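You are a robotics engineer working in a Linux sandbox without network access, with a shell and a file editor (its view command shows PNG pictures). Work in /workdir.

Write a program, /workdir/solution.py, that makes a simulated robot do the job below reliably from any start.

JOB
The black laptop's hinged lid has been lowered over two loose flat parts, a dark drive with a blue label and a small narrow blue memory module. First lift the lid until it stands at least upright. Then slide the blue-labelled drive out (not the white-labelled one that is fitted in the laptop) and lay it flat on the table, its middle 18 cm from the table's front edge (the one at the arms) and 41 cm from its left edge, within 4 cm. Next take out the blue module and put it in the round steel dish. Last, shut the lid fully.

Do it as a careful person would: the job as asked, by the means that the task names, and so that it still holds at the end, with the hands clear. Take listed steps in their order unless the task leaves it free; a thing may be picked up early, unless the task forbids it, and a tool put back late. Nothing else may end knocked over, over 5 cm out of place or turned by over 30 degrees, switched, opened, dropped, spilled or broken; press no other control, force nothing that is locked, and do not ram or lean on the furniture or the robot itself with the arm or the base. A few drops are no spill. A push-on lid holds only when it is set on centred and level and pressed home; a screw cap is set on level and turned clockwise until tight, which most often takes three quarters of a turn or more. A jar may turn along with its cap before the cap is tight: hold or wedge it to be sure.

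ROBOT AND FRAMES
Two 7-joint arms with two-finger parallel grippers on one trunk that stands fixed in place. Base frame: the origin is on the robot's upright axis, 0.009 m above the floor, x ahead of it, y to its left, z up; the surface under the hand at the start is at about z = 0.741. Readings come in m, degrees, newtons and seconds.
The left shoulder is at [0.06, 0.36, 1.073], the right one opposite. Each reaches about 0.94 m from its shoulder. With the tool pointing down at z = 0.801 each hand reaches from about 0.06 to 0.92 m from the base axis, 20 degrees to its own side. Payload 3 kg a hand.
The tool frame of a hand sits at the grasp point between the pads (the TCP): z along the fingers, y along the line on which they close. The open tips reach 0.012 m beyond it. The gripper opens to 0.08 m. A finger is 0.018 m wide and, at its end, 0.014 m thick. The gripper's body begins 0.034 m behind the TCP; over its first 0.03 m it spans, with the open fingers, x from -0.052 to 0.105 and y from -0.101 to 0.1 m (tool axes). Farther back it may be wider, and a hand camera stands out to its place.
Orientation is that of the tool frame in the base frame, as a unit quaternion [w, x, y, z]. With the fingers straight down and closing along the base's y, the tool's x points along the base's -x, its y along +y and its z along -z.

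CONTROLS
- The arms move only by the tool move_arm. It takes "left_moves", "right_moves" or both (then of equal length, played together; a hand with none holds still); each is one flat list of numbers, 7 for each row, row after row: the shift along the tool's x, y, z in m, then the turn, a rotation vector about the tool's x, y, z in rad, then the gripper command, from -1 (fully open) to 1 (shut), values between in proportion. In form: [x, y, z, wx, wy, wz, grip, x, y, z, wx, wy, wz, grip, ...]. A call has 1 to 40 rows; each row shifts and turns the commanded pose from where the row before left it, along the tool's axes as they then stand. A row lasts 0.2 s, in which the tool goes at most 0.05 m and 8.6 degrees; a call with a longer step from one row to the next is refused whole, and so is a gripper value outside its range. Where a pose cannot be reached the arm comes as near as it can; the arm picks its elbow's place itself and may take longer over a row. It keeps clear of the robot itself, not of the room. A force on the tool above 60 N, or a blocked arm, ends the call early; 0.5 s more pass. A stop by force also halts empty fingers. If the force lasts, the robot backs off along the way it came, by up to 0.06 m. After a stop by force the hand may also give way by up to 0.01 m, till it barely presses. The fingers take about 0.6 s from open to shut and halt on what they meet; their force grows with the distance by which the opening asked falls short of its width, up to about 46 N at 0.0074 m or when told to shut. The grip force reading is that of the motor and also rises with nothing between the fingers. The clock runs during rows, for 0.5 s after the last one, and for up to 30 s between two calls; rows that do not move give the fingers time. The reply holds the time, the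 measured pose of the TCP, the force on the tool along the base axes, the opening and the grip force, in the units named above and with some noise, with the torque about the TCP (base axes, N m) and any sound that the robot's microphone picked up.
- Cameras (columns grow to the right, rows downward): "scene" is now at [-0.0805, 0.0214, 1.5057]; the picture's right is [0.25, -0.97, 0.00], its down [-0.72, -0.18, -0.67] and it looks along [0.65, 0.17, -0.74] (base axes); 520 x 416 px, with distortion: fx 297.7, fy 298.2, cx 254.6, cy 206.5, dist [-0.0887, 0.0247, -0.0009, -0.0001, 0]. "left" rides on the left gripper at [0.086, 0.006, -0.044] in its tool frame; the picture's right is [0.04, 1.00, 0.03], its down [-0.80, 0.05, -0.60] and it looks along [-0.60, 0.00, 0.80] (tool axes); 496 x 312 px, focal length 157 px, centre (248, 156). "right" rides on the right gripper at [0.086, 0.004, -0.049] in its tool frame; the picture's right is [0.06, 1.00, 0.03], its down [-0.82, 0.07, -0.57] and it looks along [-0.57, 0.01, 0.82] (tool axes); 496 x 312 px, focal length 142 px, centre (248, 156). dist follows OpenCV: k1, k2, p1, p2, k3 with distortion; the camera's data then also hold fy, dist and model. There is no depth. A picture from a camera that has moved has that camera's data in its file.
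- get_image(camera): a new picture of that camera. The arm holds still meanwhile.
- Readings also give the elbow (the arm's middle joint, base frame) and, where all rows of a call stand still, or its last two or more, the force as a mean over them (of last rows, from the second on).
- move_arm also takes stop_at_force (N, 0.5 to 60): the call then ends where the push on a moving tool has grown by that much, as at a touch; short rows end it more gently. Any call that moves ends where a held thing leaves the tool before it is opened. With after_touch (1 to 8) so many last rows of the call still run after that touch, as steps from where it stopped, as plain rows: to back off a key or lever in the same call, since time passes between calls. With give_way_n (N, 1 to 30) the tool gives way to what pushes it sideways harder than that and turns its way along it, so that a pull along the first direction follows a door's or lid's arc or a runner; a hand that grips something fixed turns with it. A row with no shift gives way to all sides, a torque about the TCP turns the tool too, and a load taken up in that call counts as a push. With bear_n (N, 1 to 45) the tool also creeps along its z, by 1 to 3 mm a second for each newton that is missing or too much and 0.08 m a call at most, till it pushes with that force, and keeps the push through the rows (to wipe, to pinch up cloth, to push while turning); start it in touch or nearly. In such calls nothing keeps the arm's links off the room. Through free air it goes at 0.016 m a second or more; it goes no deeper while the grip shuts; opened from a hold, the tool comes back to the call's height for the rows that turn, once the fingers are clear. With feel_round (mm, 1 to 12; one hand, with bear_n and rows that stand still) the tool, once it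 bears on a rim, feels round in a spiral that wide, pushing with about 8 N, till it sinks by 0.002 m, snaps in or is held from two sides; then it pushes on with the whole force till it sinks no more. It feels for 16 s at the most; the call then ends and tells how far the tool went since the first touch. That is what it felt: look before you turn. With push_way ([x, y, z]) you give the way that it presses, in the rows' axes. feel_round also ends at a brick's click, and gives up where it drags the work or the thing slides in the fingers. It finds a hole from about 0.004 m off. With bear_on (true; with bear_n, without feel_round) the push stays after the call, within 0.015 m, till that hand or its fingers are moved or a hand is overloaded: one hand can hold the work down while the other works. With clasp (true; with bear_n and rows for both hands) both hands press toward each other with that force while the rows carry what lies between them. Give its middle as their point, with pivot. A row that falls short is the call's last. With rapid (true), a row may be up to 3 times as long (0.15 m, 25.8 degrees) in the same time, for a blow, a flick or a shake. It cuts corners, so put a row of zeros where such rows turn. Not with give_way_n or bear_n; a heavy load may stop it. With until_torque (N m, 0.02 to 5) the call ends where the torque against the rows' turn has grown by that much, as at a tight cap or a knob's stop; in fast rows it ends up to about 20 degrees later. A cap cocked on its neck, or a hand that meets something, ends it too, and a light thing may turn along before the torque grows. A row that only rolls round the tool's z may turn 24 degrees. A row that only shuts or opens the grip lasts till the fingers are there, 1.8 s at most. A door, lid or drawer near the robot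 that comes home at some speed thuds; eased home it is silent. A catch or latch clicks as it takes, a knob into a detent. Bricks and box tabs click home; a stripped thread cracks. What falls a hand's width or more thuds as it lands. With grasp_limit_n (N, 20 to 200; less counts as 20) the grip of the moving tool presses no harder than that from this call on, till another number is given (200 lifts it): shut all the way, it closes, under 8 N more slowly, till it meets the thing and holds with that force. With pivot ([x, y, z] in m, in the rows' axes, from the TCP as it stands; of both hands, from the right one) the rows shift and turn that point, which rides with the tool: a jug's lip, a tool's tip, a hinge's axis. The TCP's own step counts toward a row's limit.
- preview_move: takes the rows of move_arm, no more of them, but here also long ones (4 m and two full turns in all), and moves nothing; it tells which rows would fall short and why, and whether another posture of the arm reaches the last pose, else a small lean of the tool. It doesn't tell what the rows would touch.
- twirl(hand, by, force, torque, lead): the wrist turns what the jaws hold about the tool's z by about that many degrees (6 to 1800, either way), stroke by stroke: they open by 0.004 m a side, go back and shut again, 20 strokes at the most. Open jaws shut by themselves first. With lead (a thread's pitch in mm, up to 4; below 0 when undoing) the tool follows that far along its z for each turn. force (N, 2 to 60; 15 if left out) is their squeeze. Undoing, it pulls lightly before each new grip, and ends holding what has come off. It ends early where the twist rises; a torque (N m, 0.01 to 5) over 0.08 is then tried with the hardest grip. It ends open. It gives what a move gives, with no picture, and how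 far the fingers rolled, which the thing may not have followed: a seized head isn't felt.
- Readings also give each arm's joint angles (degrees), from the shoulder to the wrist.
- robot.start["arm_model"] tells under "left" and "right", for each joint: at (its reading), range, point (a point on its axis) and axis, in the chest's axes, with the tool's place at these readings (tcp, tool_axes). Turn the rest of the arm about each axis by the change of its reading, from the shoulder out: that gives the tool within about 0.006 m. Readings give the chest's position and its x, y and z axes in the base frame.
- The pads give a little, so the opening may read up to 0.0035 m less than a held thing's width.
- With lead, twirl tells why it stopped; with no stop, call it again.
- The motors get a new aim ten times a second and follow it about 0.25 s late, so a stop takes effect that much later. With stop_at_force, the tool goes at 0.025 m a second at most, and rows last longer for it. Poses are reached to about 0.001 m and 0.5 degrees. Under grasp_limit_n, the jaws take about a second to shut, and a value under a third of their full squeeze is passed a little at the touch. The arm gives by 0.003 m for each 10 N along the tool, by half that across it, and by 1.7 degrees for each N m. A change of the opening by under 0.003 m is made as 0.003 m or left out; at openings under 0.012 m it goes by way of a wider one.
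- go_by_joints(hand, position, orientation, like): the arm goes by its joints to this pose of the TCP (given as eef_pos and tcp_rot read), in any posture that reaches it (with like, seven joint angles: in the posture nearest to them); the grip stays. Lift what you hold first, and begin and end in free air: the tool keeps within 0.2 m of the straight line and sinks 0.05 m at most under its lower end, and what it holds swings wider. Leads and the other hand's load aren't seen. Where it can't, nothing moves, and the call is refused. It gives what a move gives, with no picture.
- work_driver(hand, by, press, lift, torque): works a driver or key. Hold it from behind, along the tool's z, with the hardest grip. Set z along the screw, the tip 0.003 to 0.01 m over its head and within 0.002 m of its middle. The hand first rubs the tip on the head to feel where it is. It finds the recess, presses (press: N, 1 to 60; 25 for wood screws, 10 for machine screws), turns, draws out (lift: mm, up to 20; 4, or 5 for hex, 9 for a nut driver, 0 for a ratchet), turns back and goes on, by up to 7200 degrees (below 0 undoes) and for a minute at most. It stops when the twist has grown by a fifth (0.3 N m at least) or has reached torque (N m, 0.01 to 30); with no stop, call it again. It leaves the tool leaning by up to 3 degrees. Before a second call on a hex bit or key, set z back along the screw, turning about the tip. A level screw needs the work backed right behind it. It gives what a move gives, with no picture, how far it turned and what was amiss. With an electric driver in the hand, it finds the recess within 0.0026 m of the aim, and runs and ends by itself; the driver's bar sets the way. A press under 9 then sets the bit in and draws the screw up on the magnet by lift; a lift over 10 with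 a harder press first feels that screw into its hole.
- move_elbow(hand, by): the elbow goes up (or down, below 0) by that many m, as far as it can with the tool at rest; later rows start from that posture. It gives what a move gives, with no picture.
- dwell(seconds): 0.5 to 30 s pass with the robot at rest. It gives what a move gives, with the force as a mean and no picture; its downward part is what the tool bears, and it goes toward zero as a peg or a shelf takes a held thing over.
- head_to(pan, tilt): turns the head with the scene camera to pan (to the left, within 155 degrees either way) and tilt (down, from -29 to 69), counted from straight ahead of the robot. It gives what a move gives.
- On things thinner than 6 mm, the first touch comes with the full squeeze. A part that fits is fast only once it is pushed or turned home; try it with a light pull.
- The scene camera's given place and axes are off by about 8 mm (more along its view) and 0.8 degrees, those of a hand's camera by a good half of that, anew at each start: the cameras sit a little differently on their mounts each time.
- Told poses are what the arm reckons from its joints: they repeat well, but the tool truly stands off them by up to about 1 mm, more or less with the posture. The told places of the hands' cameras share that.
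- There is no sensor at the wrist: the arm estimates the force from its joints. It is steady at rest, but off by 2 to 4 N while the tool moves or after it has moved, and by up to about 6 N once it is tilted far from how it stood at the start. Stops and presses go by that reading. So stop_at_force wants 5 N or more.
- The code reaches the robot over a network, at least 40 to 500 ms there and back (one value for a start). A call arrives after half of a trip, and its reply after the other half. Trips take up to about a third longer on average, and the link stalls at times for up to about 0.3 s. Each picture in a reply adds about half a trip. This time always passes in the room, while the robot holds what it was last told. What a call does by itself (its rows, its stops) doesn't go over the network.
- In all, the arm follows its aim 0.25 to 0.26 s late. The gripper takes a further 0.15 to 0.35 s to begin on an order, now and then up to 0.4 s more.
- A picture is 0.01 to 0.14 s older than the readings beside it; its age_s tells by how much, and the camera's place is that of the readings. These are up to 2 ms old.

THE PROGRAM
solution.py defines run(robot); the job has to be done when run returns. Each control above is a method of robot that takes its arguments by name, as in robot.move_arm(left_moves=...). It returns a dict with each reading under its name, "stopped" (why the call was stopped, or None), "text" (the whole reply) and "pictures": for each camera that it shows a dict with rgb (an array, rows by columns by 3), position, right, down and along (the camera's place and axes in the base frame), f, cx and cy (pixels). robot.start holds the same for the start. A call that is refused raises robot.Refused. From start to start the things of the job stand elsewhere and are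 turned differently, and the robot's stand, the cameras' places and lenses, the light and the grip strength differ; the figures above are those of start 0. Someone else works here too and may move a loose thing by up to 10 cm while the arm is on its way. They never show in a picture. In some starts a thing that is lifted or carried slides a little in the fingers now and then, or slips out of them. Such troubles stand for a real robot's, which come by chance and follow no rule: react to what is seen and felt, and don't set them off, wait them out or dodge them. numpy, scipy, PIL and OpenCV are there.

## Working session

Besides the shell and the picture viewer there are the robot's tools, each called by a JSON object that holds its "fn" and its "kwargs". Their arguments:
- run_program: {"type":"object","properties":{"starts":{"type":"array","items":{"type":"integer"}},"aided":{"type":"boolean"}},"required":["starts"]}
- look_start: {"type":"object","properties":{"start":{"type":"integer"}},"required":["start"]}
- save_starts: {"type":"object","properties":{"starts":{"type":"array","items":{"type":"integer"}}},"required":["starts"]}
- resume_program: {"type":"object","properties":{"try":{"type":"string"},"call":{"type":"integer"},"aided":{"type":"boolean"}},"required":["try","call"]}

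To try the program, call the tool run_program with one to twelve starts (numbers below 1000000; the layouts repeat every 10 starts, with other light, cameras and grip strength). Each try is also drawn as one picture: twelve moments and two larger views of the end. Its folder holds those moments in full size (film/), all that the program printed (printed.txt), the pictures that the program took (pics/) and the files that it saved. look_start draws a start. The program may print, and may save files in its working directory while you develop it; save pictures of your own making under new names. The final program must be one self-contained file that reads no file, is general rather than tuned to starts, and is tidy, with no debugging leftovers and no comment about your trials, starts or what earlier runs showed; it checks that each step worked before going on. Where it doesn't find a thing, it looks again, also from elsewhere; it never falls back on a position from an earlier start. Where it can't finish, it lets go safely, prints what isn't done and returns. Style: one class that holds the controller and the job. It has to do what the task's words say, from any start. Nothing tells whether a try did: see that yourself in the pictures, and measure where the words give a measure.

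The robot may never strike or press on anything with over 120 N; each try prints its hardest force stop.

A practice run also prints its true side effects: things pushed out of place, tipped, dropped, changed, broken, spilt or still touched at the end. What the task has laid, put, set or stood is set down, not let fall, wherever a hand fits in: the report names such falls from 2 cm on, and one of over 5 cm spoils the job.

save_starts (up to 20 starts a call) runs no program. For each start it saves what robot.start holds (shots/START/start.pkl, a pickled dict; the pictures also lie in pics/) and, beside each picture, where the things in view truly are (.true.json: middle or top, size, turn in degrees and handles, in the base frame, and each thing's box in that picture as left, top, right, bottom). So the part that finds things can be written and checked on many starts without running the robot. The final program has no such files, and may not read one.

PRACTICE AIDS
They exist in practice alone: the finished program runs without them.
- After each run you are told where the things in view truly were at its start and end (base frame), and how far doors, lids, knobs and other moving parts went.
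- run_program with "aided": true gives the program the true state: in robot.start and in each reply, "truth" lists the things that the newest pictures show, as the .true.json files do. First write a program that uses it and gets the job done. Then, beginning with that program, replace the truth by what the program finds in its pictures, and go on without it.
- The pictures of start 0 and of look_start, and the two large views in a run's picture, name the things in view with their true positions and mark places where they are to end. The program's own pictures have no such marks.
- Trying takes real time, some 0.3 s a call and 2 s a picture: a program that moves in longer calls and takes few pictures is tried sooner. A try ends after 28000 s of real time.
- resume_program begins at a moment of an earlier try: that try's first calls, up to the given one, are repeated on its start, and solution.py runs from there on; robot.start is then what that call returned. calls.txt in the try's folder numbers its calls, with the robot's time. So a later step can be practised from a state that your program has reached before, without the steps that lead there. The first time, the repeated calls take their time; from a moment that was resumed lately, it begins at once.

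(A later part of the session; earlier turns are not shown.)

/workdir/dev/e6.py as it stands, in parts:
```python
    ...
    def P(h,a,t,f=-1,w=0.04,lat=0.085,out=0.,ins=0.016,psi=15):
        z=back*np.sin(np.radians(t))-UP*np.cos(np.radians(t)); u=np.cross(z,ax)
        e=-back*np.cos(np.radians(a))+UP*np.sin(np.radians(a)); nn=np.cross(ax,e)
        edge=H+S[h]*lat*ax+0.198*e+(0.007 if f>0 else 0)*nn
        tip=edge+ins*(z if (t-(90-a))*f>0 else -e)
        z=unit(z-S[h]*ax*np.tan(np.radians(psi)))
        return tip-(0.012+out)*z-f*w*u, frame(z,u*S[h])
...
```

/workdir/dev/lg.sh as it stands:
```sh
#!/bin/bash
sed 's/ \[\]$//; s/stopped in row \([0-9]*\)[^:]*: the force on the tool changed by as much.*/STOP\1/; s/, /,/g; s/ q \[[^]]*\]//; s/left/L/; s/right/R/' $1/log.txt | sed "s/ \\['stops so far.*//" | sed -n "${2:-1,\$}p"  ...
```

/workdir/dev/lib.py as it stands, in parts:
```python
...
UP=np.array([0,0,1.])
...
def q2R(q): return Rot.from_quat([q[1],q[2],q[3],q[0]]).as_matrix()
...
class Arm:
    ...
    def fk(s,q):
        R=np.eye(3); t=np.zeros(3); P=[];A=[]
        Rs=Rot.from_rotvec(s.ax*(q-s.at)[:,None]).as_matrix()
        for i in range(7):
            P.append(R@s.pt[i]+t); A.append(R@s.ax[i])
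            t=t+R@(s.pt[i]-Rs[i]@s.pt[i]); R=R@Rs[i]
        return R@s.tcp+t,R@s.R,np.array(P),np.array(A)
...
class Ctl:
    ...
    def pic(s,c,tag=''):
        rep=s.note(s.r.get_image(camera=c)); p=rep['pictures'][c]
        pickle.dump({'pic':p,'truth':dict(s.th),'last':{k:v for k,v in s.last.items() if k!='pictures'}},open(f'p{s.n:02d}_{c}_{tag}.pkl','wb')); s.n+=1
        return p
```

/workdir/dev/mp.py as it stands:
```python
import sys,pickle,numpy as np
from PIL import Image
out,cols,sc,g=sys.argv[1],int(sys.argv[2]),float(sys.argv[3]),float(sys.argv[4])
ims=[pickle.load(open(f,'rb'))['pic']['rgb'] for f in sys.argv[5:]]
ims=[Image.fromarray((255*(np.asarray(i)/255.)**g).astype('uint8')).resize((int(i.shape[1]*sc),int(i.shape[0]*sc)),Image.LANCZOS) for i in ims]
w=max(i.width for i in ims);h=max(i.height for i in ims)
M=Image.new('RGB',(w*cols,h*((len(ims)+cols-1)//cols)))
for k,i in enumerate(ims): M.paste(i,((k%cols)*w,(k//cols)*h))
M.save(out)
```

```bash
cd /workdir; bash dev/lg.sh runs/009_start7 17,82 150 | grep -vE "^ +(prelift|hold2|prepush|inside|module|drive|gripped|mgr|mlif|open|between|placed|carried)"; echo; bash dev/lg.sh runs/009_start19 17,96 150 | grep -vE "^ +(prelift|hold2|prepush|inside|module|drive|gripped|mgr|mlif|open|between|placed|carried)"
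```

```text
    prehold 15.0 [0.878,0.05,0.766] [0.01,1.0,0.0] [-1.6,-2.2,3.6] [0.5,0.0,-0.7]
t40.3 L p [0.6827 0.1182 0.7832] err ([0.2,0.2,-0.1],0.4) F [-2.2,0.0,3.1] w 0.0801 0.1  
t42.8 L p [0.682  0.1183 0.775 ] err ([-0.5,0.3,9.7],0.4) F [-0.7,0.9,2.9] w 0.0801 0.0 STOP8
tip -0.0022552856348134753
t45.2 L p [0.6826 0.1179 0.7738] err None F [1.34,0.39,31.46] w 0.0801 0.2  
    held 14.8 [0.878,0.05,0.766] [0.01,1.0,0.0] [3.3,0.3,38.2] [0.7,0.0,-0.5]
t51.1 R p [ 0.6708 -0.0519  0.8664] err ([0.7,-0.3,0.2],0.2) F [-0.5,-1.0,-1.8] w 0.0801 0.0  
t53.9 R p [ 0.7167 -0.0357  0.8232] err ([0.4,0.8,-0.0],0.3) F [0.3,-3.1,-1.6] w 0.0801 0.0  
t57.6 R p [ 0.7524 -0.0369  0.9101] err ([-3.2,-0.0,-9.7],0.4) F [-5.65,-1.75,-18.93] w 0.0801 0.8  
    half 37.0 [0.878,0.05,0.766] [0.01,1.0,0.0] [4.3,-1.4,38.1] [-5.3,-1.9,-18.9]
t61.5 R p [ 0.8159 -0.0365  0.9706] err ([-1.0,1.0,-2.0],1.2) F [-10.69,-1.27,-18.28] w 0.0801 0.1  
    half 62.7 [0.882,0.055,0.766] [-0.02,1.0,0.0] [8.8,-0.5,37.6] [-10.4,-1.3,-17.9]
t66.9 R p [ 0.423  -0.3631  1.0811] err ([3.0,-3.1,2.1],1.4) F [0.1,-0.7,0.5] w 0.0801 0.1  
t68.3 L p [0.6745 0.1184 0.7782] err ([-8.0,0.4,-19.1],2.0) F [-0.4,-1.9,1.7] w 0.0801 0.0  
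t71.4 L p [0.6026 0.1189 0.978 ] err ([0.1,0.1,0.7],0.3) F [-0.5,-0.6,0.4] w 0.0801 0.0  
t75.0 L joints [ 0.0002  0.0003 -0.0004] [-2.1,1.3,11.0,132.5,-6.9,26.3,-76.4] None
t79.7 R p [ 0.6798 -0.015   0.8141] err ([0.1,-2.0,1.1],0.3) F [-1.0,-1.5,0.4] w 0.0801 0.0  
t81.4 R p [ 0.6799 -0.0124  0.7806] err ([0.2,0.6,-0.4],0.1) F [-0.6,-1.5,0.2] w 0.0801 0.0  
t83.7 R p [ 0.6796 -0.0126  0.7752] err ([-0.1,0.4,12.2],0.1) F [-0.7,-1.6,0.0] w 0.0801 0.0 STOP7
tip 0.00019999999999998838
t86.1 R p [ 0.6796 -0.0125  0.7748] err None F [-5.51,-7.18,30.8] w 0.0801 0.1  
    held2 62.5 [0.876,0.056,0.766] [-0.01,1.0,0.0] [-0.5,-1.4,0.1] [-6.4,-8.5,39.9]
t88.4 L p [0.7414 0.1586 0.9819] err ([0.6,0.3,-0.1],0.1) F [-0.4,-1.4,2.0] w 0.04 0.2  
t91.0 L p [0.7794 0.1431 0.943 ] err ([-0.4,-0.0,-1.3],0.1) F [1.5,-0.1,1.5] w 0.04 0.1  
t96.2 L p [0.9236 0.1441 0.9649] err ([-3.8,-0.5,3.7],0.7) F [-16.33,-0.58,4.89] w 0.0409 4.0  
    pushed 103.8 [0.877,0.056,0.766] [-0.01,1.0,0.0] [-15.8,-0.6,5.1] [-3.1,-6.4,38.6]
t101.5 L p [0.4243 0.3595 1.0694] err ([4.3,-0.5,-9.6],0.9) F [-0.5,-0.4,-1.2] w 0.0798 0.1  
t105.3 R p [ 0.4197 -0.3609  1.0584] err ([-0.3,-0.9,-20.6],1.2) F [-0.1,-0.5,-0.8] w 0.0801 0.0  
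t109.0 R p [0.6855 0.0549 0.9072] err ([-1.5,0.8,1.2],0.2) F [-0.2,-1.1,0.6] w 0.0801 0.1  
{'name': 'solid state drive','centre': [0.762,-0.018,0.762],'size': [0.07,0.1,0.007],'yaw': -166.0,'tilt': 0,'foot_top_z': [0.759,0.766]}
t114.6 R p [ 0.7622 -0.0165  0.8167] err ([0.2,1.5,-0.3],0.4) F [-0.4,-1.4,0.5] w 0.0801 0.0  
{'name': 'solid state drive','centre': [0.762,-0.018,0.762],'size': [0.07,0.1,0.007],'yaw': -166.0,'tilt': 0,'foot_top_z': [0.759,0.766]}
t116.3 R p [ 0.7621 -0.0182  0.7838] err ([0.1,-0.2,-0.2],0.4) F [-0.2,-0.8,-0.6] w 0.0801 0.0  
t118.8 R p [ 0.7621 -0.018   0.7722] err ([0.1,0.0,0.2],0.4) F [0.9,-0.9,0.1] w 0.0801 0.0  
t121.1 R p [ 0.7621 -0.0181  0.7722] err None F [0.9,-0.98,0.15] w 0.0689 27.7  
t123.0 R p [ 0.7625 -0.0181  0.783 ] err ([0.5,-0.1,0.0],0.5) F [1.5,-1.2,-0.3] w 0.0571 0.0 stopped in row 3 (right hand): the held thing L the tool;
t127.6 R p [ 0.4853 -0.0354  0.7743] err ([0.3,-0.4,0.3],0.1) F [-0.1,-0.6,0.4] w 0.0 26.2  
t131.9 R p [ 0.4863 -0.0354  0.7612] err ([1.3,-0.4,7.2],0.1) F [-0.2,0.7,0.2] w 0.0 25.3 STOP14
t133.7 R p [ 0.4861 -0.0355  0.7612] err None F [-0.64,0.55,0.09] w 0.0801 0.0  
t135.1 R p [ 0.4843 -0.0349  0.8485] err ([-0.7,0.1,-0.5],0.3) F [0.3,-0.5,2.0] w 0.0801 0.0  
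[ 0.485 -0.035  0.749] {'name': 'solid state drive','centre': [0.762,-0.018,0.762],'size': [0.07,0.1,0.007],'yaw': -166.0,'tilt': 0,'foot_top_z': [0.7
t140.6 R p [ 0.421  -0.3602  1.0786] err ([1.0,-0.2,-0.4],0.4) F [-1.3,-0.9,0.0] w 0.0801 0.1  
t144.2 L p [0.6849 0.0853 0.9075] err ([-1.8,1.2,1.5],0.0) F [-0.1,-0.2,0.6] w 0.0398 0.1  
0 every row is in reach
t147.4 L p [0.7859 0.1275 0.8062] err ([-0.1,-1.5,-0.8],0.2) F [-1.5,2.7,1.7] w 0.0398 0.0  
{'name': 'blue memory module','centre': [0.786,0.129,0.757],'size': [0.068,0.022,0.003],'yaw': -5.0,'tilt': 2,'foot_top_z': [0.755,0.76]}
t149.1 L p [0.7859 0.1298 0.7747] err ([-0.1,0.8,-0.3],0.3) F [-0.7,-1.0,-0.8] w 0.0398 0.0  
t152.5 L p [0.7859 0.1285 0.769 ] err ([-0.1,-0.5,6.0],0.3) F [-2.0,0.6,0.8] w 0.0398 0.1 STOP10
tip 0.0020000000000000018
t155.1 L p [0.7859 0.1287 0.769 ] err None F [-1.01,-0.24,1.65] w 0.021 16.4  
{'name': 'blue memory module','centre': [0.786,0.128,0.757],'size': [0.068,0.022,0.003],'yaw': -5.0,'tilt': 2,'foot_top_z': [0.755,0.76]}

    prehold 15.0 [0.891,-0.035,0.76] [-0.16,0.99,0.0] [-2.0,0.9,-0.5] [-0.4,-1.8,0.0]
t31.4 L p [ 0.6868 -0.0001  0.776 ] err ([-0.0,1.0,-1.3],0.2) F [-0.5,0.8,-2.7] w 0.08 0.0  
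t33.9 L p [ 0.6877 -0.0017  0.7675] err ([0.9,-0.6,8.2],0.1) F [0.1,0.9,-2.8] w 0.08 0.1 STOP10
tip -0.003755285634813532
t36.1 L p [ 0.6873 -0.0021  0.7667] err None F [1.41,5.12,29.4] w 0.08 0.5  
    held 14.8 [0.891,-0.035,0.76] [-0.16,0.99,0.0] [2.0,6.6,39.1] [0.0,0.7,-0.5]
t41.5 R p [ 0.7043 -0.1708  0.8587] err ([1.0,-0.5,-1.5],0.3) F [1.3,-0.5,1.6] w 0.08 0.1  
t43.0 R p [ 0.7454 -0.1469  0.8178] err ([-0.9,0.7,0.6],0.3) F [1.4,-1.3,1.6] w 0.08 0.0  
t46.4 R p [ 0.7829 -0.1399  0.9017] err ([-2.2,1.5,-12.1],0.6) F [-5.24,-1.31,-18.71] w 0.0802 0.2  
    half 35.8 [0.893,-0.033,0.762] [-0.17,0.98,-0.01] [3.4,4.3,39.3] [-5.2,-1.2,-18.5]
t49.6 R p [ 0.8439 -0.1299  0.9637] err ([-1.7,1.7,-2.9],1.4) F [-11.31,-0.44,-19.75] w 0.0802 0.4  
    half 60.7 [0.897,-0.026,0.761] [-0.21,0.98,0.0] [13.9,-0.7,35.9] [-11.4,-0.6,-19.7]
t54.6 R p [ 0.4224 -0.3616  1.0791] err ([2.4,-1.6,6.1],1.4) F [-0.9,-0.9,0.8] w 0.08 0.1  
t55.9 L p [ 0.6775 -0.0012  0.7704] err ([-9.3,-0.1,-20.9],2.3) F [-0.7,0.9,-1.4] w 0.08 0.0  
t58.8 L p [ 0.6069 -0.0133  0.9715] err ([-0.9,0.6,0.2],0.4) F [-1.1,1.2,-2.7] w 0.08 0.0  
t61.2 L joints [0.0004 0.0005 0.0002] [11.5,4.9,11.3,127.3,-21.0,32.5,-41.8] None
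t64.8 R p [ 0.7035 -0.1313  0.8085] err ([1.4,-2.2,1.5],0.6) F [-0.2,-1.6,0.8] w 0.08 0.0  
t65.8 R p [ 0.7019 -0.1289  0.7746] err ([-0.2,0.2,-0.4],0.4) F [-0.9,-0.1,1.2] w 0.08 0.0  
t67.5 R p [ 0.7014 -0.129   0.7695] err ([-0.7,0.1,12.5],0.4) F [-1.5,-1.6,3.3] w 0.08 0.0 STOP6
tip 0.0004999999999999553
t69.7 R p [ 0.7016 -0.1289  0.769 ] err None F [-8.06,-4.68,32.78] w 0.08 0.0  
    held2 60.6 [0.882,-0.027,0.76] [-0.19,0.98,0.0] [0.2,1.2,-0.2] [-9.3,-4.9,40.9]
t71.2 L p [0.7309 0.049  0.9762] err ([0.3,-0.2,0.2],0.2) F [-1.4,0.3,-0.9] w 0.0401 0.2  
t73.2 L p [0.7729 0.0423 0.9376] err ([1.3,1.0,-0.7],0.4) F [-0.6,0.5,-0.7] w 0.0401 0.1  
t77.9 L p [0.9101 0.0648 0.9553] err ([-6.4,-4.6,0.1],1.2) F [-21.88,-2.52,0.95] w 0.0416 7.4  
    pushed 92.0 [0.906,-0.046,0.76] [-0.07,1.0,0.0] [-21.4,-2.3,0.6] [11.4,4.7,35.9]
t81.7 L p [0.4232 0.362  1.0633] err ([3.2,2.0,-9.7],1.6) F [0.3,0.0,-0.1] w 0.0794 0.1  
t85.1 R p [ 0.4203 -0.3659  1.0559] err ([0.3,-5.9,-17.1],2.0) F [-1.5,-1.5,0.5] w 0.08 0.1  
t88.7 R p [ 0.7144 -0.0604  0.8989] err ([-1.1,-1.1,-1.1],0.4) F [-0.5,-0.6,0.5] w 0.08 0.1  
{'name': 'solid state drive','centre': [0.78,-0.126,0.757],'size': [0.07,0.1,0.007],'yaw': -134.0,'tilt': 0,'foot_top_z': [0.753,0.761]}
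t92.0 R p [ 0.7797 -0.1242  0.8106] err ([-0.3,1.8,-0.4],0.3) F [-1.7,-1.1,0.1] w 0.08 0.1  
{'name': 'solid state drive','centre': [0.78,-0.126,0.757],'size': [0.07,0.1,0.007],'yaw': -134.0,'tilt': 0,'foot_top_z': [0.753,0.761]}
t92.9 R p [ 0.7805 -0.1256  0.7797] err ([0.5,0.4,1.7],0.3) F [-0.1,-0.8,1.4] w 0.08 0.0  
t94.9 R p [ 0.7797 -0.1257  0.7649] err ([-0.3,0.3,-1.1],0.2) F [-1.7,-1.9,2.4] w 0.08 0.1  
t96.9 R p [ 0.7797 -0.1263  0.7649] err None F [-1.01,-1.45,2.99] w 0.0692 26.2  
t98.8 R p [ 0.7798 -0.1271  0.776 ] err ([-0.2,-1.1,-1.0],0.2) F [0.0,-1.6,-0.5] w 0.0692 26.8  
t100.8 R p [ 0.6988 -0.133   0.7763] err ([208.1,-12.5,8.3],0.5) F [-1.3,-0.5,1.0] w 0.0393 0.1 stopped in row 5 (right hand): the held thing L the to
t103.2 R p [ 0.6908 -0.1325  0.7758] err ([200.1,-12.0,27.8],0.5) F [-1.3,-0.8,1.5] w 0.0 34.3 STOP9
t104.7 R p [ 0.691  -0.1327  0.7755] err None F [-2.05,-0.61,3.45] w 0.0794 0.1  
t106.5 R p [ 0.4905 -0.1202  0.8434] err ([-0.2,0.3,0.4],0.3) F [-1.4,-0.1,1.0] w 0.0794 0.1  
[ 0.4907 -0.1205  0.743 ] {'name': 'solid state drive','centre': [0.755,-0.109,0.758],'size': [0.07,0.1,0.007],'yaw': -139.0,'tilt': 2,'foot_top_z': [
t109.7 R p [ 0.4206 -0.3595  1.0749] err ([0.6,0.5,1.9],0.5) F [-1.1,-1.5,-0.7] w 0.0794 0.1  
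t112.6 L p [ 0.7117 -0.03    0.9001] err ([-1.7,-0.7,0.1],0.4) F [-0.5,0.5,-0.2] w 0.0395 0.1  
0 L hand would fall short: row 1,2 (row 1: the arm is stretched; short by 0.047 m and 2.0 degrees; no clear posture reaches the last pose from here)
4 L hand would fall short: row 1,2 (row 1: the arm is stretched; short by 0.025 m and 1.0 degrees; no clear posture reaches the last pose from here)
8 L hand would fall short: row 2 (row 2: the arm is stretched; short by 0.02 m and 0.0 degrees; no clear posture reaches the last pose from here; it d
12 every row is in reach
t115.0 L p [0.8099 0.0176 0.8035] err ([1.6,0.4,0.9],0.2) F [-0.3,0.5,-1.6] w 0.0395 0.0  
{'name': 'blue memory module','centre': [0.811,0.017,0.751],'size': [0.068,0.022,0.003],'yaw': 176.0,'tilt': 2,'foot_top_z': [0.749,0.754]}
t116.0 L p [0.8076 0.0169 0.7713] err ([-0.7,-0.3,0.7],0.2) F [0.8,1.8,0.3] w 0.0395 0.1  
t118.7 L p [0.8078 0.0171 0.7647] err ([-0.5,-0.1,6.1],0.2) F [-0.6,2.1,0.6] w 0.0395 0.0 STOP10
tip 0.002091023573834505
t121.2 L p [0.8077 0.0173 0.7647] err None F [-0.13,1.71,0.32] w 0.0211 17.6  
{'name': 'blue memory module','centre': [0.811,0.018,0.751],'size': [0.068,0.022,0.003],'yaw': 176.0,'tilt': 2,'foot_top_z': [0.749,0.754]}
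t122.4 L p [0.8085 0.0169 0.7778] err ([0.2,-0.3,0.2],0.2) F [0.1,1.1,0.5] w 0.0211 17.5  
{'name': 'blue memory module','centre': [0.812,0.017,0.764],'size': [0.068,0.022,0.003],'yaw': 176.0,'tilt': 2,'foot_top_z': [0.762,0.767]}
t126.3 L p [0.5915 0.075  0.7903] err ([89.5,-64.0,-0.3],0.2) F [0.6,1.3,0.6] w 0.0011 0.2 stopped in row 15 (left hand): the held thing left the tool
    dish 92.1 [0.905,-0.046,0.76] [-0.07,1.0,0.0] [0.6,1.3,0.6] [-0.4,-1.8,0.6]
t127.7 L p [0.5021 0.1391 0.7682] err ([0.1,0.1,0.6],0.2) F [0.4,0.1,-0.1] w 0.0 35.1  
t130.2 L p [0.5022 0.1387 0.7605] err ([0.2,-0.3,9.9],0.2) F [0.5,-0.7,0.5] w 0.0 34.6 STOP10
tip -0.0021089764261655874
t131.6 L p [0.5022 0.1387 0.7605] err None F [0.25,-0.75,0.21] w 0.0359 0.0  
t132.5 L p [0.5016 0.1388 0.8431] err ([-0.4,-0.2,0.1],0.5) F [1.0,2.1,-0.2] w 0.0359 0.1  
    mplaced 92.1 [0.905,-0.046,0.76] [-0.07,1.0,0.0] [1.0,2.1,-0.2] [-0.3,-0.5,0.3]
```

```bash
cd /workdir; python - <<'E'
import pickle,glob
for d in ['009_start7','009_start13','009_start12']:
  last=None
  for f in sorted(glob.glob(f'runs/{d}/p*.pkl')):
    T=pickle.load(open(f,'rb'))['truth']; c=(T['steel screw dish']['centre'],T['steel screw dish']['yaw'],T['steel screw dish']['tilt'])
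    if c!=last: print(f,c)
    last=c
E
for s in 12 13; do bash dev/lg.sh runs/009_start$s 1,200 130 | grep -E "^ +(half|pushed|shut)|^tip|row "; done;  bash dev/lg.sh runs/009_start7 83,200 130 | grep -E "^ +(half|pushed|shut)|row "; bash dev/lg.sh runs/009_start19 96,200 130 | grep -E "^ +(half|pushed|shut)"; ls runs/009_start7/film
```

```text
runs/009_start7/p00_scene_first.pkl ([0.486, 0.148, 0.76], 171.0, 0)
runs/009_start7/p28_left_mplaced.pkl ([0.486, 0.137, 0.76], 172.0, 0)
runs/009_start13/p00_scene_first.pkl ([0.456, 0.103, 0.759], -63.0, 0)
runs/009_start13/p28_left_mplaced.pkl ([0.456, 0.103, 0.759], -62.0, 0)
runs/009_start12/p00_scene_first.pkl ([0.501, 0.231, 0.76], -104.0, 0)
tip -0.004155285634813488
    half 39.9 [0.881,-0.008,0.766] [-0.03,1.0,0.0] [3.8,1.2,38.0] [-2.0,0.7,-2.4]
    half 65.3 [0.881,-0.008,0.766] [-0.03,1.0,0.0] [3.8,0.7,37.5] [0.0,2.2,3.6]
tip 0.0011000000000000003
    pushed 105.9 [0.881,-0.007,0.766] [-0.03,1.0,0.0] [-1.9,-0.8,1.2] [-2.6,-6.0,37.6]
0 every row is in reach
tip 0.0023999999999999577
tip -0.0007000000000000339
tip 0.0011000000000000003
    halfshut 60.1 [0.882,-0.007,0.766] [-0.03,1.0,0.0] [1.2,-0.1,2.8] [-1.3,-4.3,38.2]
    shut -0.0 [0.882,-0.007,0.766] [-0.03,1.0,0.0] [-9.4,0.5,15.1] [0.7,-0.3,0.3]
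tip -0.003355285634813465
    half 39.8 [0.867,-0.022,0.765] [0.28,0.96,0.0] [0.9,2.6,-6.5] [0.7,-9.0,37.8]
    half 65.3 [0.867,-0.022,0.765] [0.28,0.96,0.0] [-1.6,2.3,-5.2] [1.2,-8.3,37.1]
tip 0.00029999999999997737
    pushed 105.6 [0.863,-0.022,0.765] [0.27,0.96,0.0] [-2.1,1.9,37.7] [-3.0,-1.9,0.2]
0 every row is in reach
tip 0.0020999999999999908
tip 0.00019999999999997797
tip 0.0005999999999999443
    halfshut 61.1 [0.864,-0.023,0.765] [0.27,0.96,0.0] [-3.6,3.7,39.0] [0.8,-2.4,3.3]
    shut -0.0 [0.862,-0.023,0.765] [0.28,0.96,0.0] [0.2,-0.2,1.0] [-0.6,-0.8,1.8]
t159.8 L p [0.6561 0.1267 0.7957] err ([170.1,-21.3,0.7],0.7) F [0.3,0.8,-0.3] w 0.0176 0.1 stopped in row 8 (left hand): the held
    halfshut 63.3 [0.877,0.058,0.766] [-0.01,1.0,0.0] [8.7,-2.7,16.3] [-4.6,-6.1,39.0]
    shut -0.0 [0.877,0.058,0.766] [-0.01,1.0,0.0] [-8.2,4.1,30.1] [0.0,-0.1,0.1]
    halfshut 64.0 [0.905,-0.045,0.76] [-0.07,1.0,0.0] [14.3,0.4,12.7] [-6.2,-3.9,39.2]
    shut 0.9 [0.905,-0.045,0.76] [-0.07,1.0,0.0] [-0.4,2.3,2.3] [-0.5,-0.5,0.4]
00_0s.png
01_14s.png
02_28s.png
03_51s.png
04_75s.png
05_96s.png
06_106s.png
07_128s.png
08_152s.png
09_180s.png
10_201s.png
11_220s.png
```

```bash
cd /workdir; python - <<'E'
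import sys; sys.path.insert(0,'dev')
from lib import *
import glob
st=pickle.load(open('shots/7/start.pkl','rb'))
for f in sorted(glob.glob('runs/009*/p*_held.pkl')):
    D=pickle.load(open(f,'rb')); h=f.split('_')[-2]
    A=Arm(st['arm_model'][h],np.array(st['chest position'])); p,R,P,ax=A.fk(np.radians(D['last'][h+'_joint angles']))
    zt=D['truth']['table front strip']['top'][2]
    print(f,np.round(P[4:]-[0,0,zt],3).tolist(),np.round(ax[5],2),D['truth']['steel screw dish']['centre'])
E
python dev/mp.py dev/m.png 4 0.9 0.8 runs/009*/p00*.pkl runs/008_start5/p00*.pkl runs/007_start{10,1,6}/p18*.pkl
```

```text
runs/009_start12/p06_left_held.pkl [[0.553, 0.099, 0.198], [0.553, 0.099, 0.198], [0.603, 0.051, 0.078]] [ 0.34 -0.82  0.47] [0.501, 0.231, 0.76]
runs/009_start13/p06_right_held.pkl [[0.515, -0.048, 0.195], [0.515, -0.048, 0.195], [0.582, -0.007, 0.08]] [-0.56 -0.63 -0.54] [0.456, 0.103, 0.759]
runs/009_start19/p06_left_held.pkl [[0.544, 0.034, 0.192], [0.544, 0.034, 0.192], [0.606, -0.016, 0.078]] [ 0.49 -0.67  0.56] [0.502, 0.139, 0.754]
runs/009_start7/p06_left_held.pkl [[0.553, 0.163, 0.202], [0.553, 0.163, 0.202], [0.6, 0.118, 0.08]] [ 0.29 -0.86  0.43] [0.486, 0.148, 0.76]
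```

View /workdir/dev/m.png

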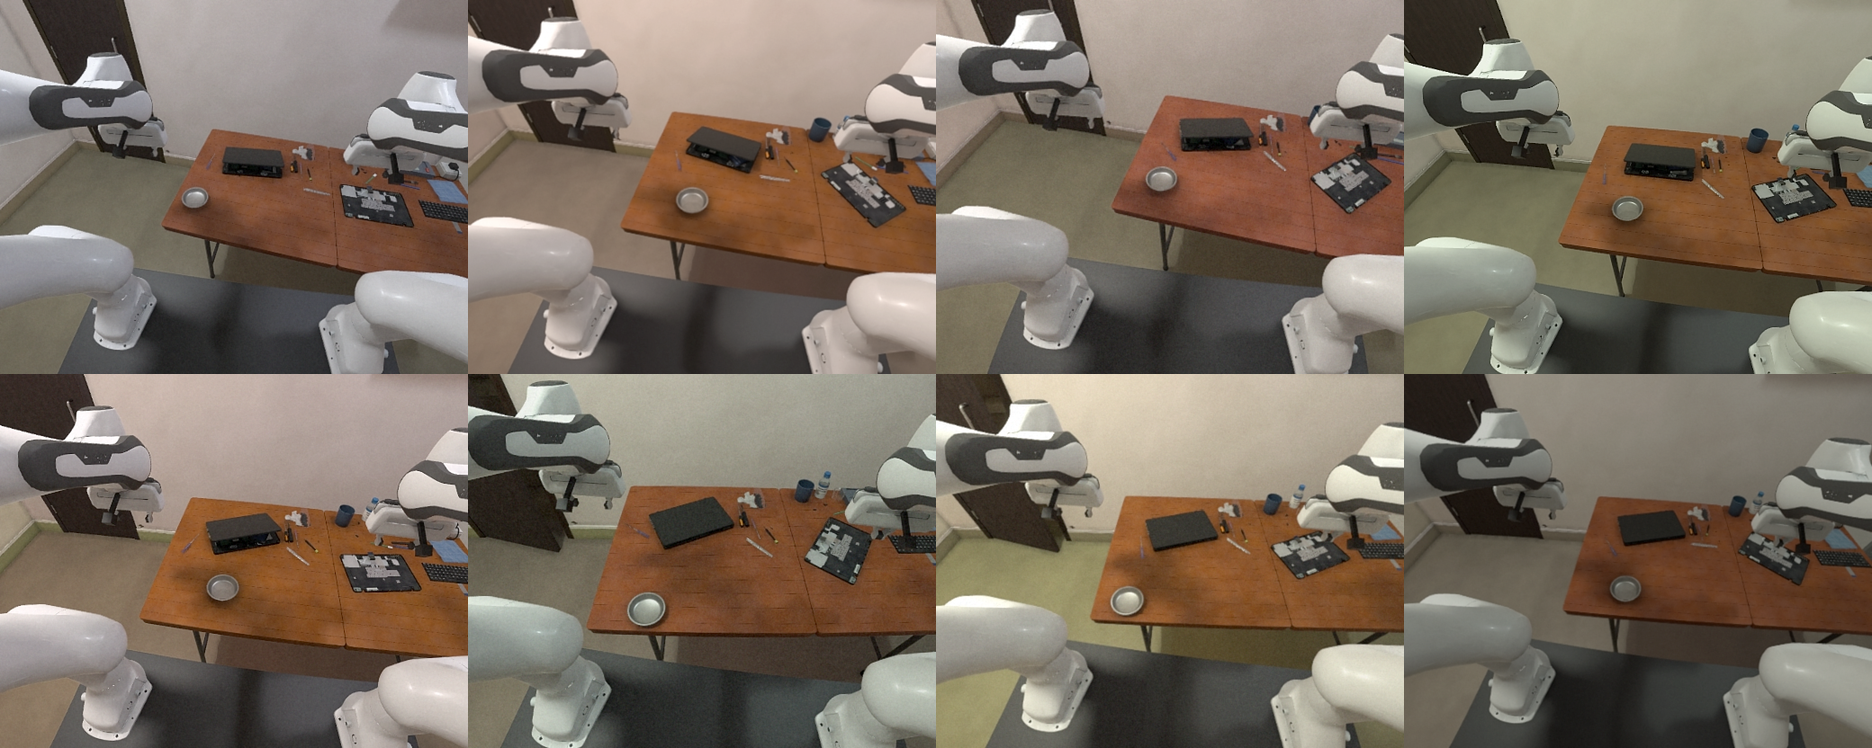

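```bash
cd /workdir; cat > dev/vis0.py <<'E'
import numpy as np, cv2, pickle, glob
from types import SimpleNamespace
from scipy import ndimage
from scipy.optimize import least_squares
from lib import *
def make_view(pic, shift=np.zeros(3)):
    rgb = cv2.GaussianBlur(np.asarray(pic['rgb'], np.float32), (0, 0), 0.6)
    pale = rgb[np.ptp(rgb, axis=2) < 0.3 * rgb.max(axis=2)]
    white = np.median(pale[pale.sum(1) >= np.percentile(pale.sum(1), 90)], axis=0)
    rgb = rgb * (white.mean() / white)
    r, g, b = rgb.transpose(2, 0, 1)
    return SimpleNamespace(rgb=rgb, white=white, place=np.array(pic['position']) + shift,
        axes=np.array([pic['right'], pic['down'], pic['along']]), f=np.array([pic['f'], pic.get('fy', pic['f'])]),
        c=np.array([pic['cx'], pic['cy']]), dist=pic.get('dist', np.zeros(5)),
        wood=(r - g > 0.11 * (r + g + 30)) & (r - b > 0.2 * (r + b + 30)))
def project(v, pts):
    c = (np.asarray(pts) - v.place) @ v.axes.T
    depth = np.maximum(c[..., 2], 1e-4)
    x, y = c[..., 0] / depth, c[..., 1] / depth
    k1, k2, p1, p2, k3 = v.dist
    rr = np.minimum(x * x + y * y, 2.5)
    k = 1 + rr * (k1 + rr * (k2 + rr * k3))
    return np.stack([x * k + 2*p1*x*y + p2*(rr+2*x*x), y * k + p1*(rr+2*y*y)+2*p2*x*y], -1) * v.f + v.c - 0.5
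def load(f):
    D=pickle.load(open(f,'rb')); h=f.split('_')[-2]
    D['h']=h
    if h!='scene': D['p']=np.array(D['last'][h+'_eef_pos']); D['R']=q2R(D['last'][h+'_tcp_rot'])
    D['zt']=D['truth']['table front strip']['top'][2]
    return D
E
cat > dev/t1.py <<'E'
from vis0 import *
fs=sorted(glob.glob('runs/00[6-9]*/p*_calib.pkl'))
# rectify the finger pads on the plane x=+0.009 of the tool frame
ys,zs=np.meshgrid(np.arange(-0.075,0.075,0.0002),np.arange(0.03,-0.03,-0.0002))
out=[]
for f in fs[::4]:
    D=load(f); v=make_view(D['pic'])
    P=np.stack([0*ys+0.009,ys,zs],-1)@D['R'].T+D['p']; uv=project(v,P).astype('float32')
    im=cv2.remap(np.asarray(D['pic']['rgb']),uv,None,cv2.INTER_CUBIC); im=(255*(im/255.)**0.6).astype('uint8')
    for y in (-.054,-.04,.04,.054): cv2.line(im,(int((y+.075)/.0002),0),(int((y+.075)/.0002),300),(0,255,0),1)
    cv2.line(im,(0,90),(750,90),(0,255,0),1)
    out.append(im)
out=out[:8]
cv2.imwrite('dev/m.png',np.vstack([np.hstack(out[i:i+2]) for i in range(0,8,2)])[...,::-1])
print({k:v for k,v in D['pic'].items() if k!='rgb'})
for d in ['009_start12','009_start19']:
  print([ (f.split('_')[-1][:-4],np.round(make_view(load(f)['pic']).white/make_view(load(f)['pic']).white[1],2)[::2].astype(float).round(2).tolist()) for f in sorted(glob.glob(f'runs/{d}/p*_left_*.pkl'))])
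E
python dev/t1.py
```

```text
{'position': array([ 0.3599, -0.1031,  0.8367]), 'right': array([ 0.002 ,  0.9975, -0.0712]), 'down': array([0.8359, 0.0373, 0.5477]), 'along': array([ 0.5489, -0.0607, -0.8337]), 'f': 174.8, 'cx': 248.0, 'cy': 156.0, 'age_s': 0.106}
[('corner', [1.07, 0.93]), ('calib', [1.09, 0.91]), ('laptop', [1.07, 0.93]), ('prehold', [1.04, 0.97]), ('held', [1.05, 0.95]), ('half', [1.04, 0.94]), ('half', [1.02, 0.95]), ('between', [1.0, 0.96]), ('prepush', [1.07, 0.95]), ('inside2', [1.06, 0.94]), ('module', [1.03, 0.93]), ('module2', [0.99, 0.96]), ('mgripped', [1.0, 0.95]), ('mlifted', [0.99, 0.96]), ('dish', [1.08, 0.91]), ('mplaced', [1.08, 0.93]), ('between2', [1.0, 0.96]), ('preshut', [1.07, 0.94]), ('halfshut', [1.06, 0.94]), ('shut', [1.07, 0.94]), ('end', [1.07, 0.93])]
[('corner', [1.02, 0.96]), ('calib', [0.98, 0.99]), ('laptop', [1.02, 0.96]), ('prehold', [0.96, 1.01]), ('held', [1.03, 1.07]), ('half', [0.94, 1.01]), ('half', [0.94, 1.02]), ('between', [1.0, 0.99]), ('prepush', [1.01, 0.99]), ('inside2', [1.02, 0.94]), ('module', [1.02, 0.96]), ('module2', [1.01, 0.97]), ('mgripped', [1.01, 0.97]), ('mlifted', [1.02, 0.96]), ('dish', [0.96, 1.0]), ('mplaced', [1.02, 0.96]), ('between2', [1.0, 0.98]), ('preshut', [1.02, 0.98]), ('halfshut', [1.01, 0.98]), ('shut', [1.01, 0.97]), ('end', [1.02, 0.96])]
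```

View /workdir/dev/m.png

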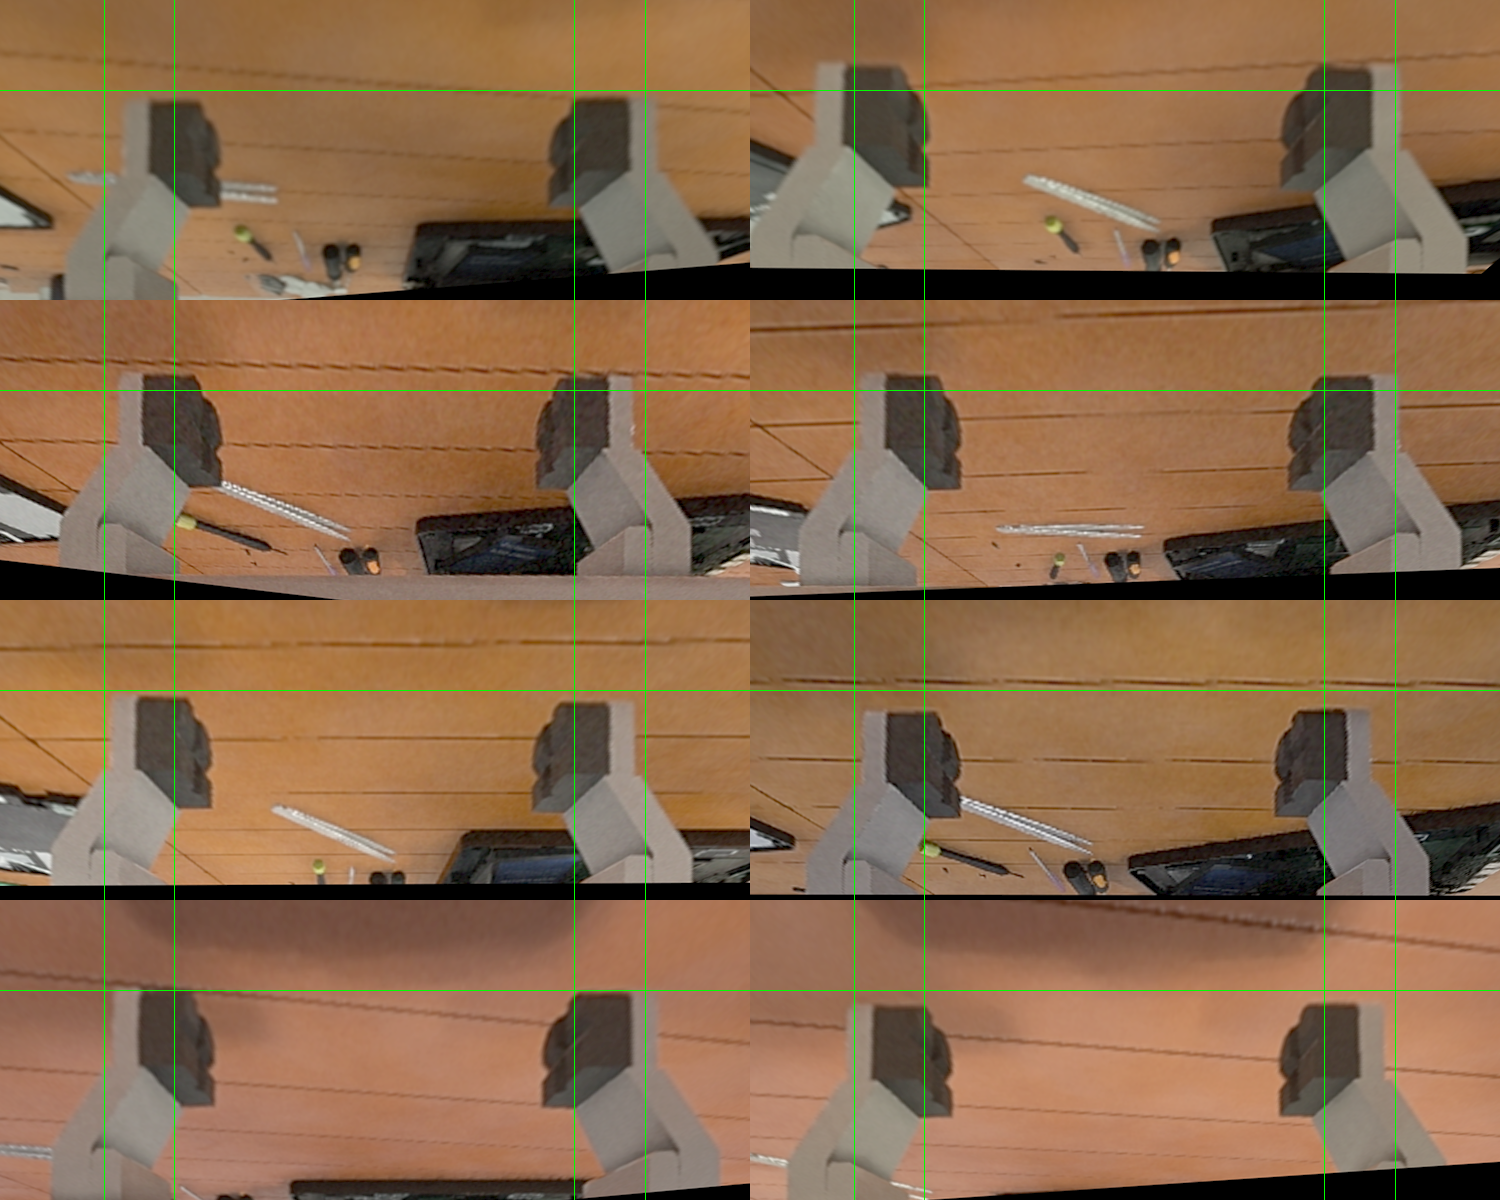

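```bash
cd /workdir; cat > dev/vis1.py <<'E'
from vis0 import *
def sample(img, uv):
    return cv2.remap(img.astype(np.float32), uv.astype(np.float32), None, cv2.INTER_LINEAR, borderValue=0)
def line(a, b, n): return np.linspace(a, b, n)
def fit(outline, x0, spread, contrast, inside, outside, reaches):
    """outline(x) -> pixel places (N,2), pixel normals (N,2), usable (N)"""
    x0 = np.array(x0, float); x = x0
    for reach in reaches:
        uv, normal, usable = outline(x)
        t = np.arange(-reach - 3, reach + 3.01, 0.25)
        at = uv[:, None] + t[:, None] * normal[:, None]
        rise = ndimage.gaussian_filter1d(sample(contrast, at), 4, order=1, mode='nearest')[:, 12:-12]
        rise *= (sample(inside, at)[:, :-24] > 0.5) & (sample(outside, at)[:, 24:] > 0.5)
        best = rise.argmax(1)
        found = usable & (rise.max(1) > 0.5) & (best > 0) & (best < rise.shape[1] - 1)
        edge = uv + t[12 + best, None] * normal
        scale = max(0.6, reach / 5)
        def misses(x): return ((outline(x)[0] - edge) * normal).sum(1)[found]
        def cost(u):
            m = misses(x0 + u * spread)
            return np.r_[np.sign(m) * np.sqrt(np.log1p((m / scale) ** 2)) * 2, u]
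        x = x0 + spread * least_squares(cost, (x - x0) / spread, max_nfev=15, diff_step=None).x
    good = np.zeros(len(uv), bool); good[found] = np.abs(misses(x)) < 1.5
    return x, good, usable, edge
def outline_of(v, pts, along, out):
    uv = project(v, pts); t = project(v, pts + 1e-4 * along) - uv
    n = t[:, ::-1] * [1, -1] / (np.linalg.norm(t, axis=1, keepdims=True) + 1e-12)
    n *= np.sign((n * (project(v, pts + 1e-4 * out) - uv)).sum(1, keepdims=True))
    return uv, n, ((uv > 3) & (uv < np.array(v.rgb.shape[1::-1]) - 4)).all(1)
FING=dict(x=0.009,z=0.012,y=0.053)
def moved(v, R, x):
    return SimpleNamespace(**{**vars(v), 'place': v.place + R @ x[:3], 'axes': v.axes @ Rot.from_rotvec(R @ x[3:]).as_matrix().T})
def calibrate(v, p, R, F=FING):
    rows = []
    for s in (-1, 1):
        rows += [[[F['x'], s * y, F['z']], [0, 1, 0], [0, 0, 1]] for y in np.linspace(0.042, 0.051, 10)]
        rows += [[[F['x'], s * F['y'], z], [0, 0, 1], [0, s, 0]] for z in np.linspace(0.001, 0.010, 10)]
    pts, along, out = np.array(rows).transpose(1, 0, 2) @ R.T
    r, g, b = v.rgb.transpose(2, 0, 1)
    return fit(lambda x: outline_of(moved(v, R, x), p + pts, along, out), np.zeros(6), np.array([.004] * 3 + [.006] * 3), r - b, ~v.wood, v.wood, (16, 8, 3))
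LAP=dict(half=0.151,front=0.199,rear=0.005,top=0.014,bottom=0.0,hinge=0.017,lid=0.198,thick=0.007,lhalf=0.151,lrear=0.0,lbot=0.0)
def boxes(x, zt, L=LAP):
    back = np.array([np.cos(x[2]), np.sin(x[2]), 0]); ax = np.cross(UP, back); H = np.array([x[0], x[1], zt + L['hinge']])
    e = -back * np.cos(x[3]) + UP * np.sin(x[3])
    return [(H - L['hinge'] * UP, np.array([-back, ax, UP]), np.array([[-L['rear'], -L['half'], L['bottom']], [L['front'], L['half'], L['top']]])),
            (H, np.array([e, ax, np.cross(ax, e)]), np.array([[-L['lrear'], -L['lhalf'], L['lbot']], [L['lid'], L['lhalf'], L['thick']]]))]
U = np.array([[[u, a, b], [1, 0, 0], [0, 2*a-1, 0], [0, 0, 2*b-1]] for u in np.linspace(.08, .92, 16) for a in (0, 1) for b in (0, 1)] +
             [[[a, u, b], [0, 1, 0], [2*a-1, 0, 0], [0, 0, 2*b-1]] for u in np.linspace(.05, .95, 24) for a in (0, 1) for b in (0, 1)]).transpose(1, 0, 2)
def laptop_outline(v, x, zt, L=LAP):
    B = boxes(x, zt, L); res = []
    for (o, A, lim), (o2, A2, lim2) in (B, B[::-1]):
        pts = o + (lim[0] + U[0] * (lim[1] - lim[0])) @ A; ray = pts - v.place
        uv, n, ok = outline_of(v, pts, U[1] @ A, (U[2] + U[3]) @ A)
        ok &= (ray * (U[2] @ A)).sum(1) * (ray * (U[3] @ A)).sum(1) < 0
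        t = (lim2[:, None] - A2 @ (v.place - o2)) / (ray @ A2.T + 1e-12)
        ok &= t.min(0).max(1) > t.max(0).min(1)
        res.append((uv, n, ok))
    return [np.concatenate(a) for a in zip(*res)]
def fit_laptop(v, x0, zt, spread, reaches, L=LAP):
    r, g, b = v.rgb.transpose(2, 0, 1)
    return fit(lambda x: laptop_outline(v, x, zt, L), x0, np.array(spread), r - 0.7 * b, ~v.wood & (r < 0.75 * v.white.mean()), v.wood, reaches)
def truth_lap(D):
    l = D['truth']['laptop screen lid']; return np.array([*l['pivot'][:2], np.arctan2(-l['axis'][0], l['axis'][1]), np.radians(l['now'])])
def cals(d,F=FING):
    out={}
    for f in glob.glob(d+'/p*_calib.pkl'):
        D=load(f); x,good,_,_=calibrate(make_view(D['pic']),D['p'],D['R'],F); out[D['h']]=x; out[D['h']+'n']=good.sum()
    return out
E
cat > dev/t2.py <<'E'
from vis1 import *
np.set_printoptions(precision=1,suppress=True,linewidth=200)
X=[]
rng=np.random.default_rng(0)
E={}
for d in sorted(glob.glob('runs/00[6-9]*')):
    C=cals(d); print(d[5:],C['left']*1e3,C['leftn'],C['right']*1e3,C['rightn']); X+=[C['left'],C['right']]
    for f in sorted(glob.glob(d+'/p*.pkl')):
        tag=f.split('_')[-1][:-4]
        if tag not in('laptop','prehold','prelift','between','between2','hold2','prepush','inside','end','preshut') or 'scene' in f: continue
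        D=load(f); v=moved(make_view(D['pic']),D['R'],C[D['h']]); xt=truth_lap(D)
        x,good,us,edge=fit_laptop(v,xt+rng.normal(size=4)*[.003,.003,.015,.02],D['zt'],[.02,.02,.1,.2],(12,5,3))
        b=np.array([np.cos(xt[2]),np.sin(xt[2])]); e=x-xt
        E.setdefault(tag,[]).append([e[:2]@b*1e3,e[:2]@[-b[1],b[0]]*1e3,*np.degrees(e[2:]),good.sum(),us.sum()])
print(np.mean(X,0)*1e3,np.std(X,0)*1e3)
for k,e in E.items(): print(k,len(e),'med',np.median(e,0),'sd',np.std(e,0),'max',np.abs(e).max(0)[:4],np.min(e,0)[4])
E
time python dev/t2.py
```

```text
006_start2 [-0.2  3.4  3.3 -2.   0.5  0.1] 40 [-0.5 -2.5  1.8 -4.   1.7  4.2] 40
006_start3 [-0.4  5.8  0.8 -1.3  2.2 -0.5] 40 [-0.1  0.8 -3.8 -4.7 -0.2  2.9] 40
007_start1 [-7.1  0.8  8.9 -3.8  2.7  1.9] 40 [-7.8  3.6  0.9  2.1  1.  -2.8] 40
007_start10 [-1.8  0.   0.2  3.6  0.2 -3. ] 40 [-3.1  2.1  3.2  0.4  2.6 -2.2] 35
007_start4 [-3.4 -0.9  3.7 -1.7  0.8  2. ] 40 [ 2.3  0.  -5.2 -0.9  1.3  0.2] 39
007_start5 [ 0.8 -4.3  2.6 -3.   2.5  3.3] 40 [ 3.5  1.7  1.4 -6.2  0.9  2.7] 40
007_start6 [-6.9 -1.6  6.5  3.8  0.7 -2.2] 40 [-1.4 -0.7 -2.1  0.9  0.1 -1.2] 40
007_start7 [ 2.1 -4.7 -5.4  4.3  0.3 -0.2] 40 [ 2.   6.5  5.5 -0.2  1.2 -3.1] 40
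007_start8 [-9.4 -4.6  5.3 -1.6  0.8  2.8] 40 [ 0.9  0.3  0.9  8.   1.3 -5.9] 40
007_start9 [-3.5 -0.8  3.   0.2  2.1  0.9] 40 [ 2.1 -1.2  6.2 -1.   1.8  0.6] 40
008_start5 [ 0.7 -4.1  2.5 -2.9  1.8  4.3] 40 [ 3.5  1.8  1.2 -4.6  2.8  2.1] 40
008_start7 [ 2.8 -4.3 -6.3  4.1  0.1 -0.2] 40 [ 2.1  6.6  5.1  2.2  1.8 -4.9] 40
009_start12 [-5.9 -3.8  5.5 -4.8  0.4  4. ] 40 [-2.2 -1.8  1.3  6.9  1.4 -4.1] 40
009_start13 [-5.3  0.4  2.6  2.1  0.6 -1.1] 40 [-3.1  2.1  3.4  2.1  0.3 -2.1] 40
009_start19 [-4.  -6.   7.8  1.8  2.5  0.8] 40 [-1.2  2.   3.6 -3.5  0.8  2.2] 40
009_start7 [ 2.1 -4.3 -5.3  5.1 -0.1 -1.6] 40 [ 2.   6.3  5.5 -2.2  1.  -1.7] 40
[-1.3 -0.   2.  -0.   1.2 -0.1] [3.5 3.5 3.9 3.6 0.9 2.7]
laptop 16 med [ 1.  -0.2  0.  -2.3 51.5 88. ] sd [ 1.4  1.6  0.3  0.8 10.3  0.8] max [4.  4.1 0.5 2.8] 45.0
prehold 16 med [ 2.6 -1.4  0.1 -0.6 38.  72.5] sd [ 1.1  2.8  0.3  0.9  7.1 14.4] max [5.1 8.3 0.8 2.3] 29.0
prelift 16 med [ 4.   4.1  0.2 -0.2 45.  93. ] sd [1.4 3.1 0.7 1.1 8.1 1.6] max [7.6 8.8 2.  3.7] 36.0
hold2 32 med [ 0.3  2.3 -0.1 -1.  31.  97.5] sd [ 1.1  2.8  0.6 10.   6.8 17.4] max [ 4.5  5.8  3.  29.7] 16.0
prepush 16 med [  2.6  -1.1   0.3  -1.2  48.  112. ] sd [1.1 2.8 0.4 0.4 7.8 7.7] max [4.7 6.9 0.8 2.2] 29.0
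inside 16 med [ 1.5  3.3 -0.  -0.1 40.  77. ] sd [ 0.9  2.4  0.3 10.4  2.8  5.6] max [ 3.7  5.3  0.6 40.3] 33.0
preshut 16 med [  3.5  -0.7   0.1  -1.7  49.5 112. ] sd [1.4 3.3 0.9 9.8 7.4 9.4] max [ 6.   8.2  2.3 41.5] 31.0
end 16 med [ 1.1 -0.   0.  -2.4 57.  80. ] sd [1.5 2.2 0.4 0.4 5.6 0. ] max [3.7 4.9 0.9 3.8] 48.0
between 6 med [  2.    1.1   0.1  -2.1  69.  112. ] sd [2.1 3.9 0.5 1.3 2.7 0. ] max [5.4 4.8 1.2 5.4] 63.0
between2 6 med [  2.3   0.6   0.2  -4.3  63.  112. ] sd [1.7 4.  0.5 1.2 6.  0. ] max [4.7 5.3 0.9 6.9] 51.0
real	0m19.804s
user	0m19.593s
sys	0m0.227s
```

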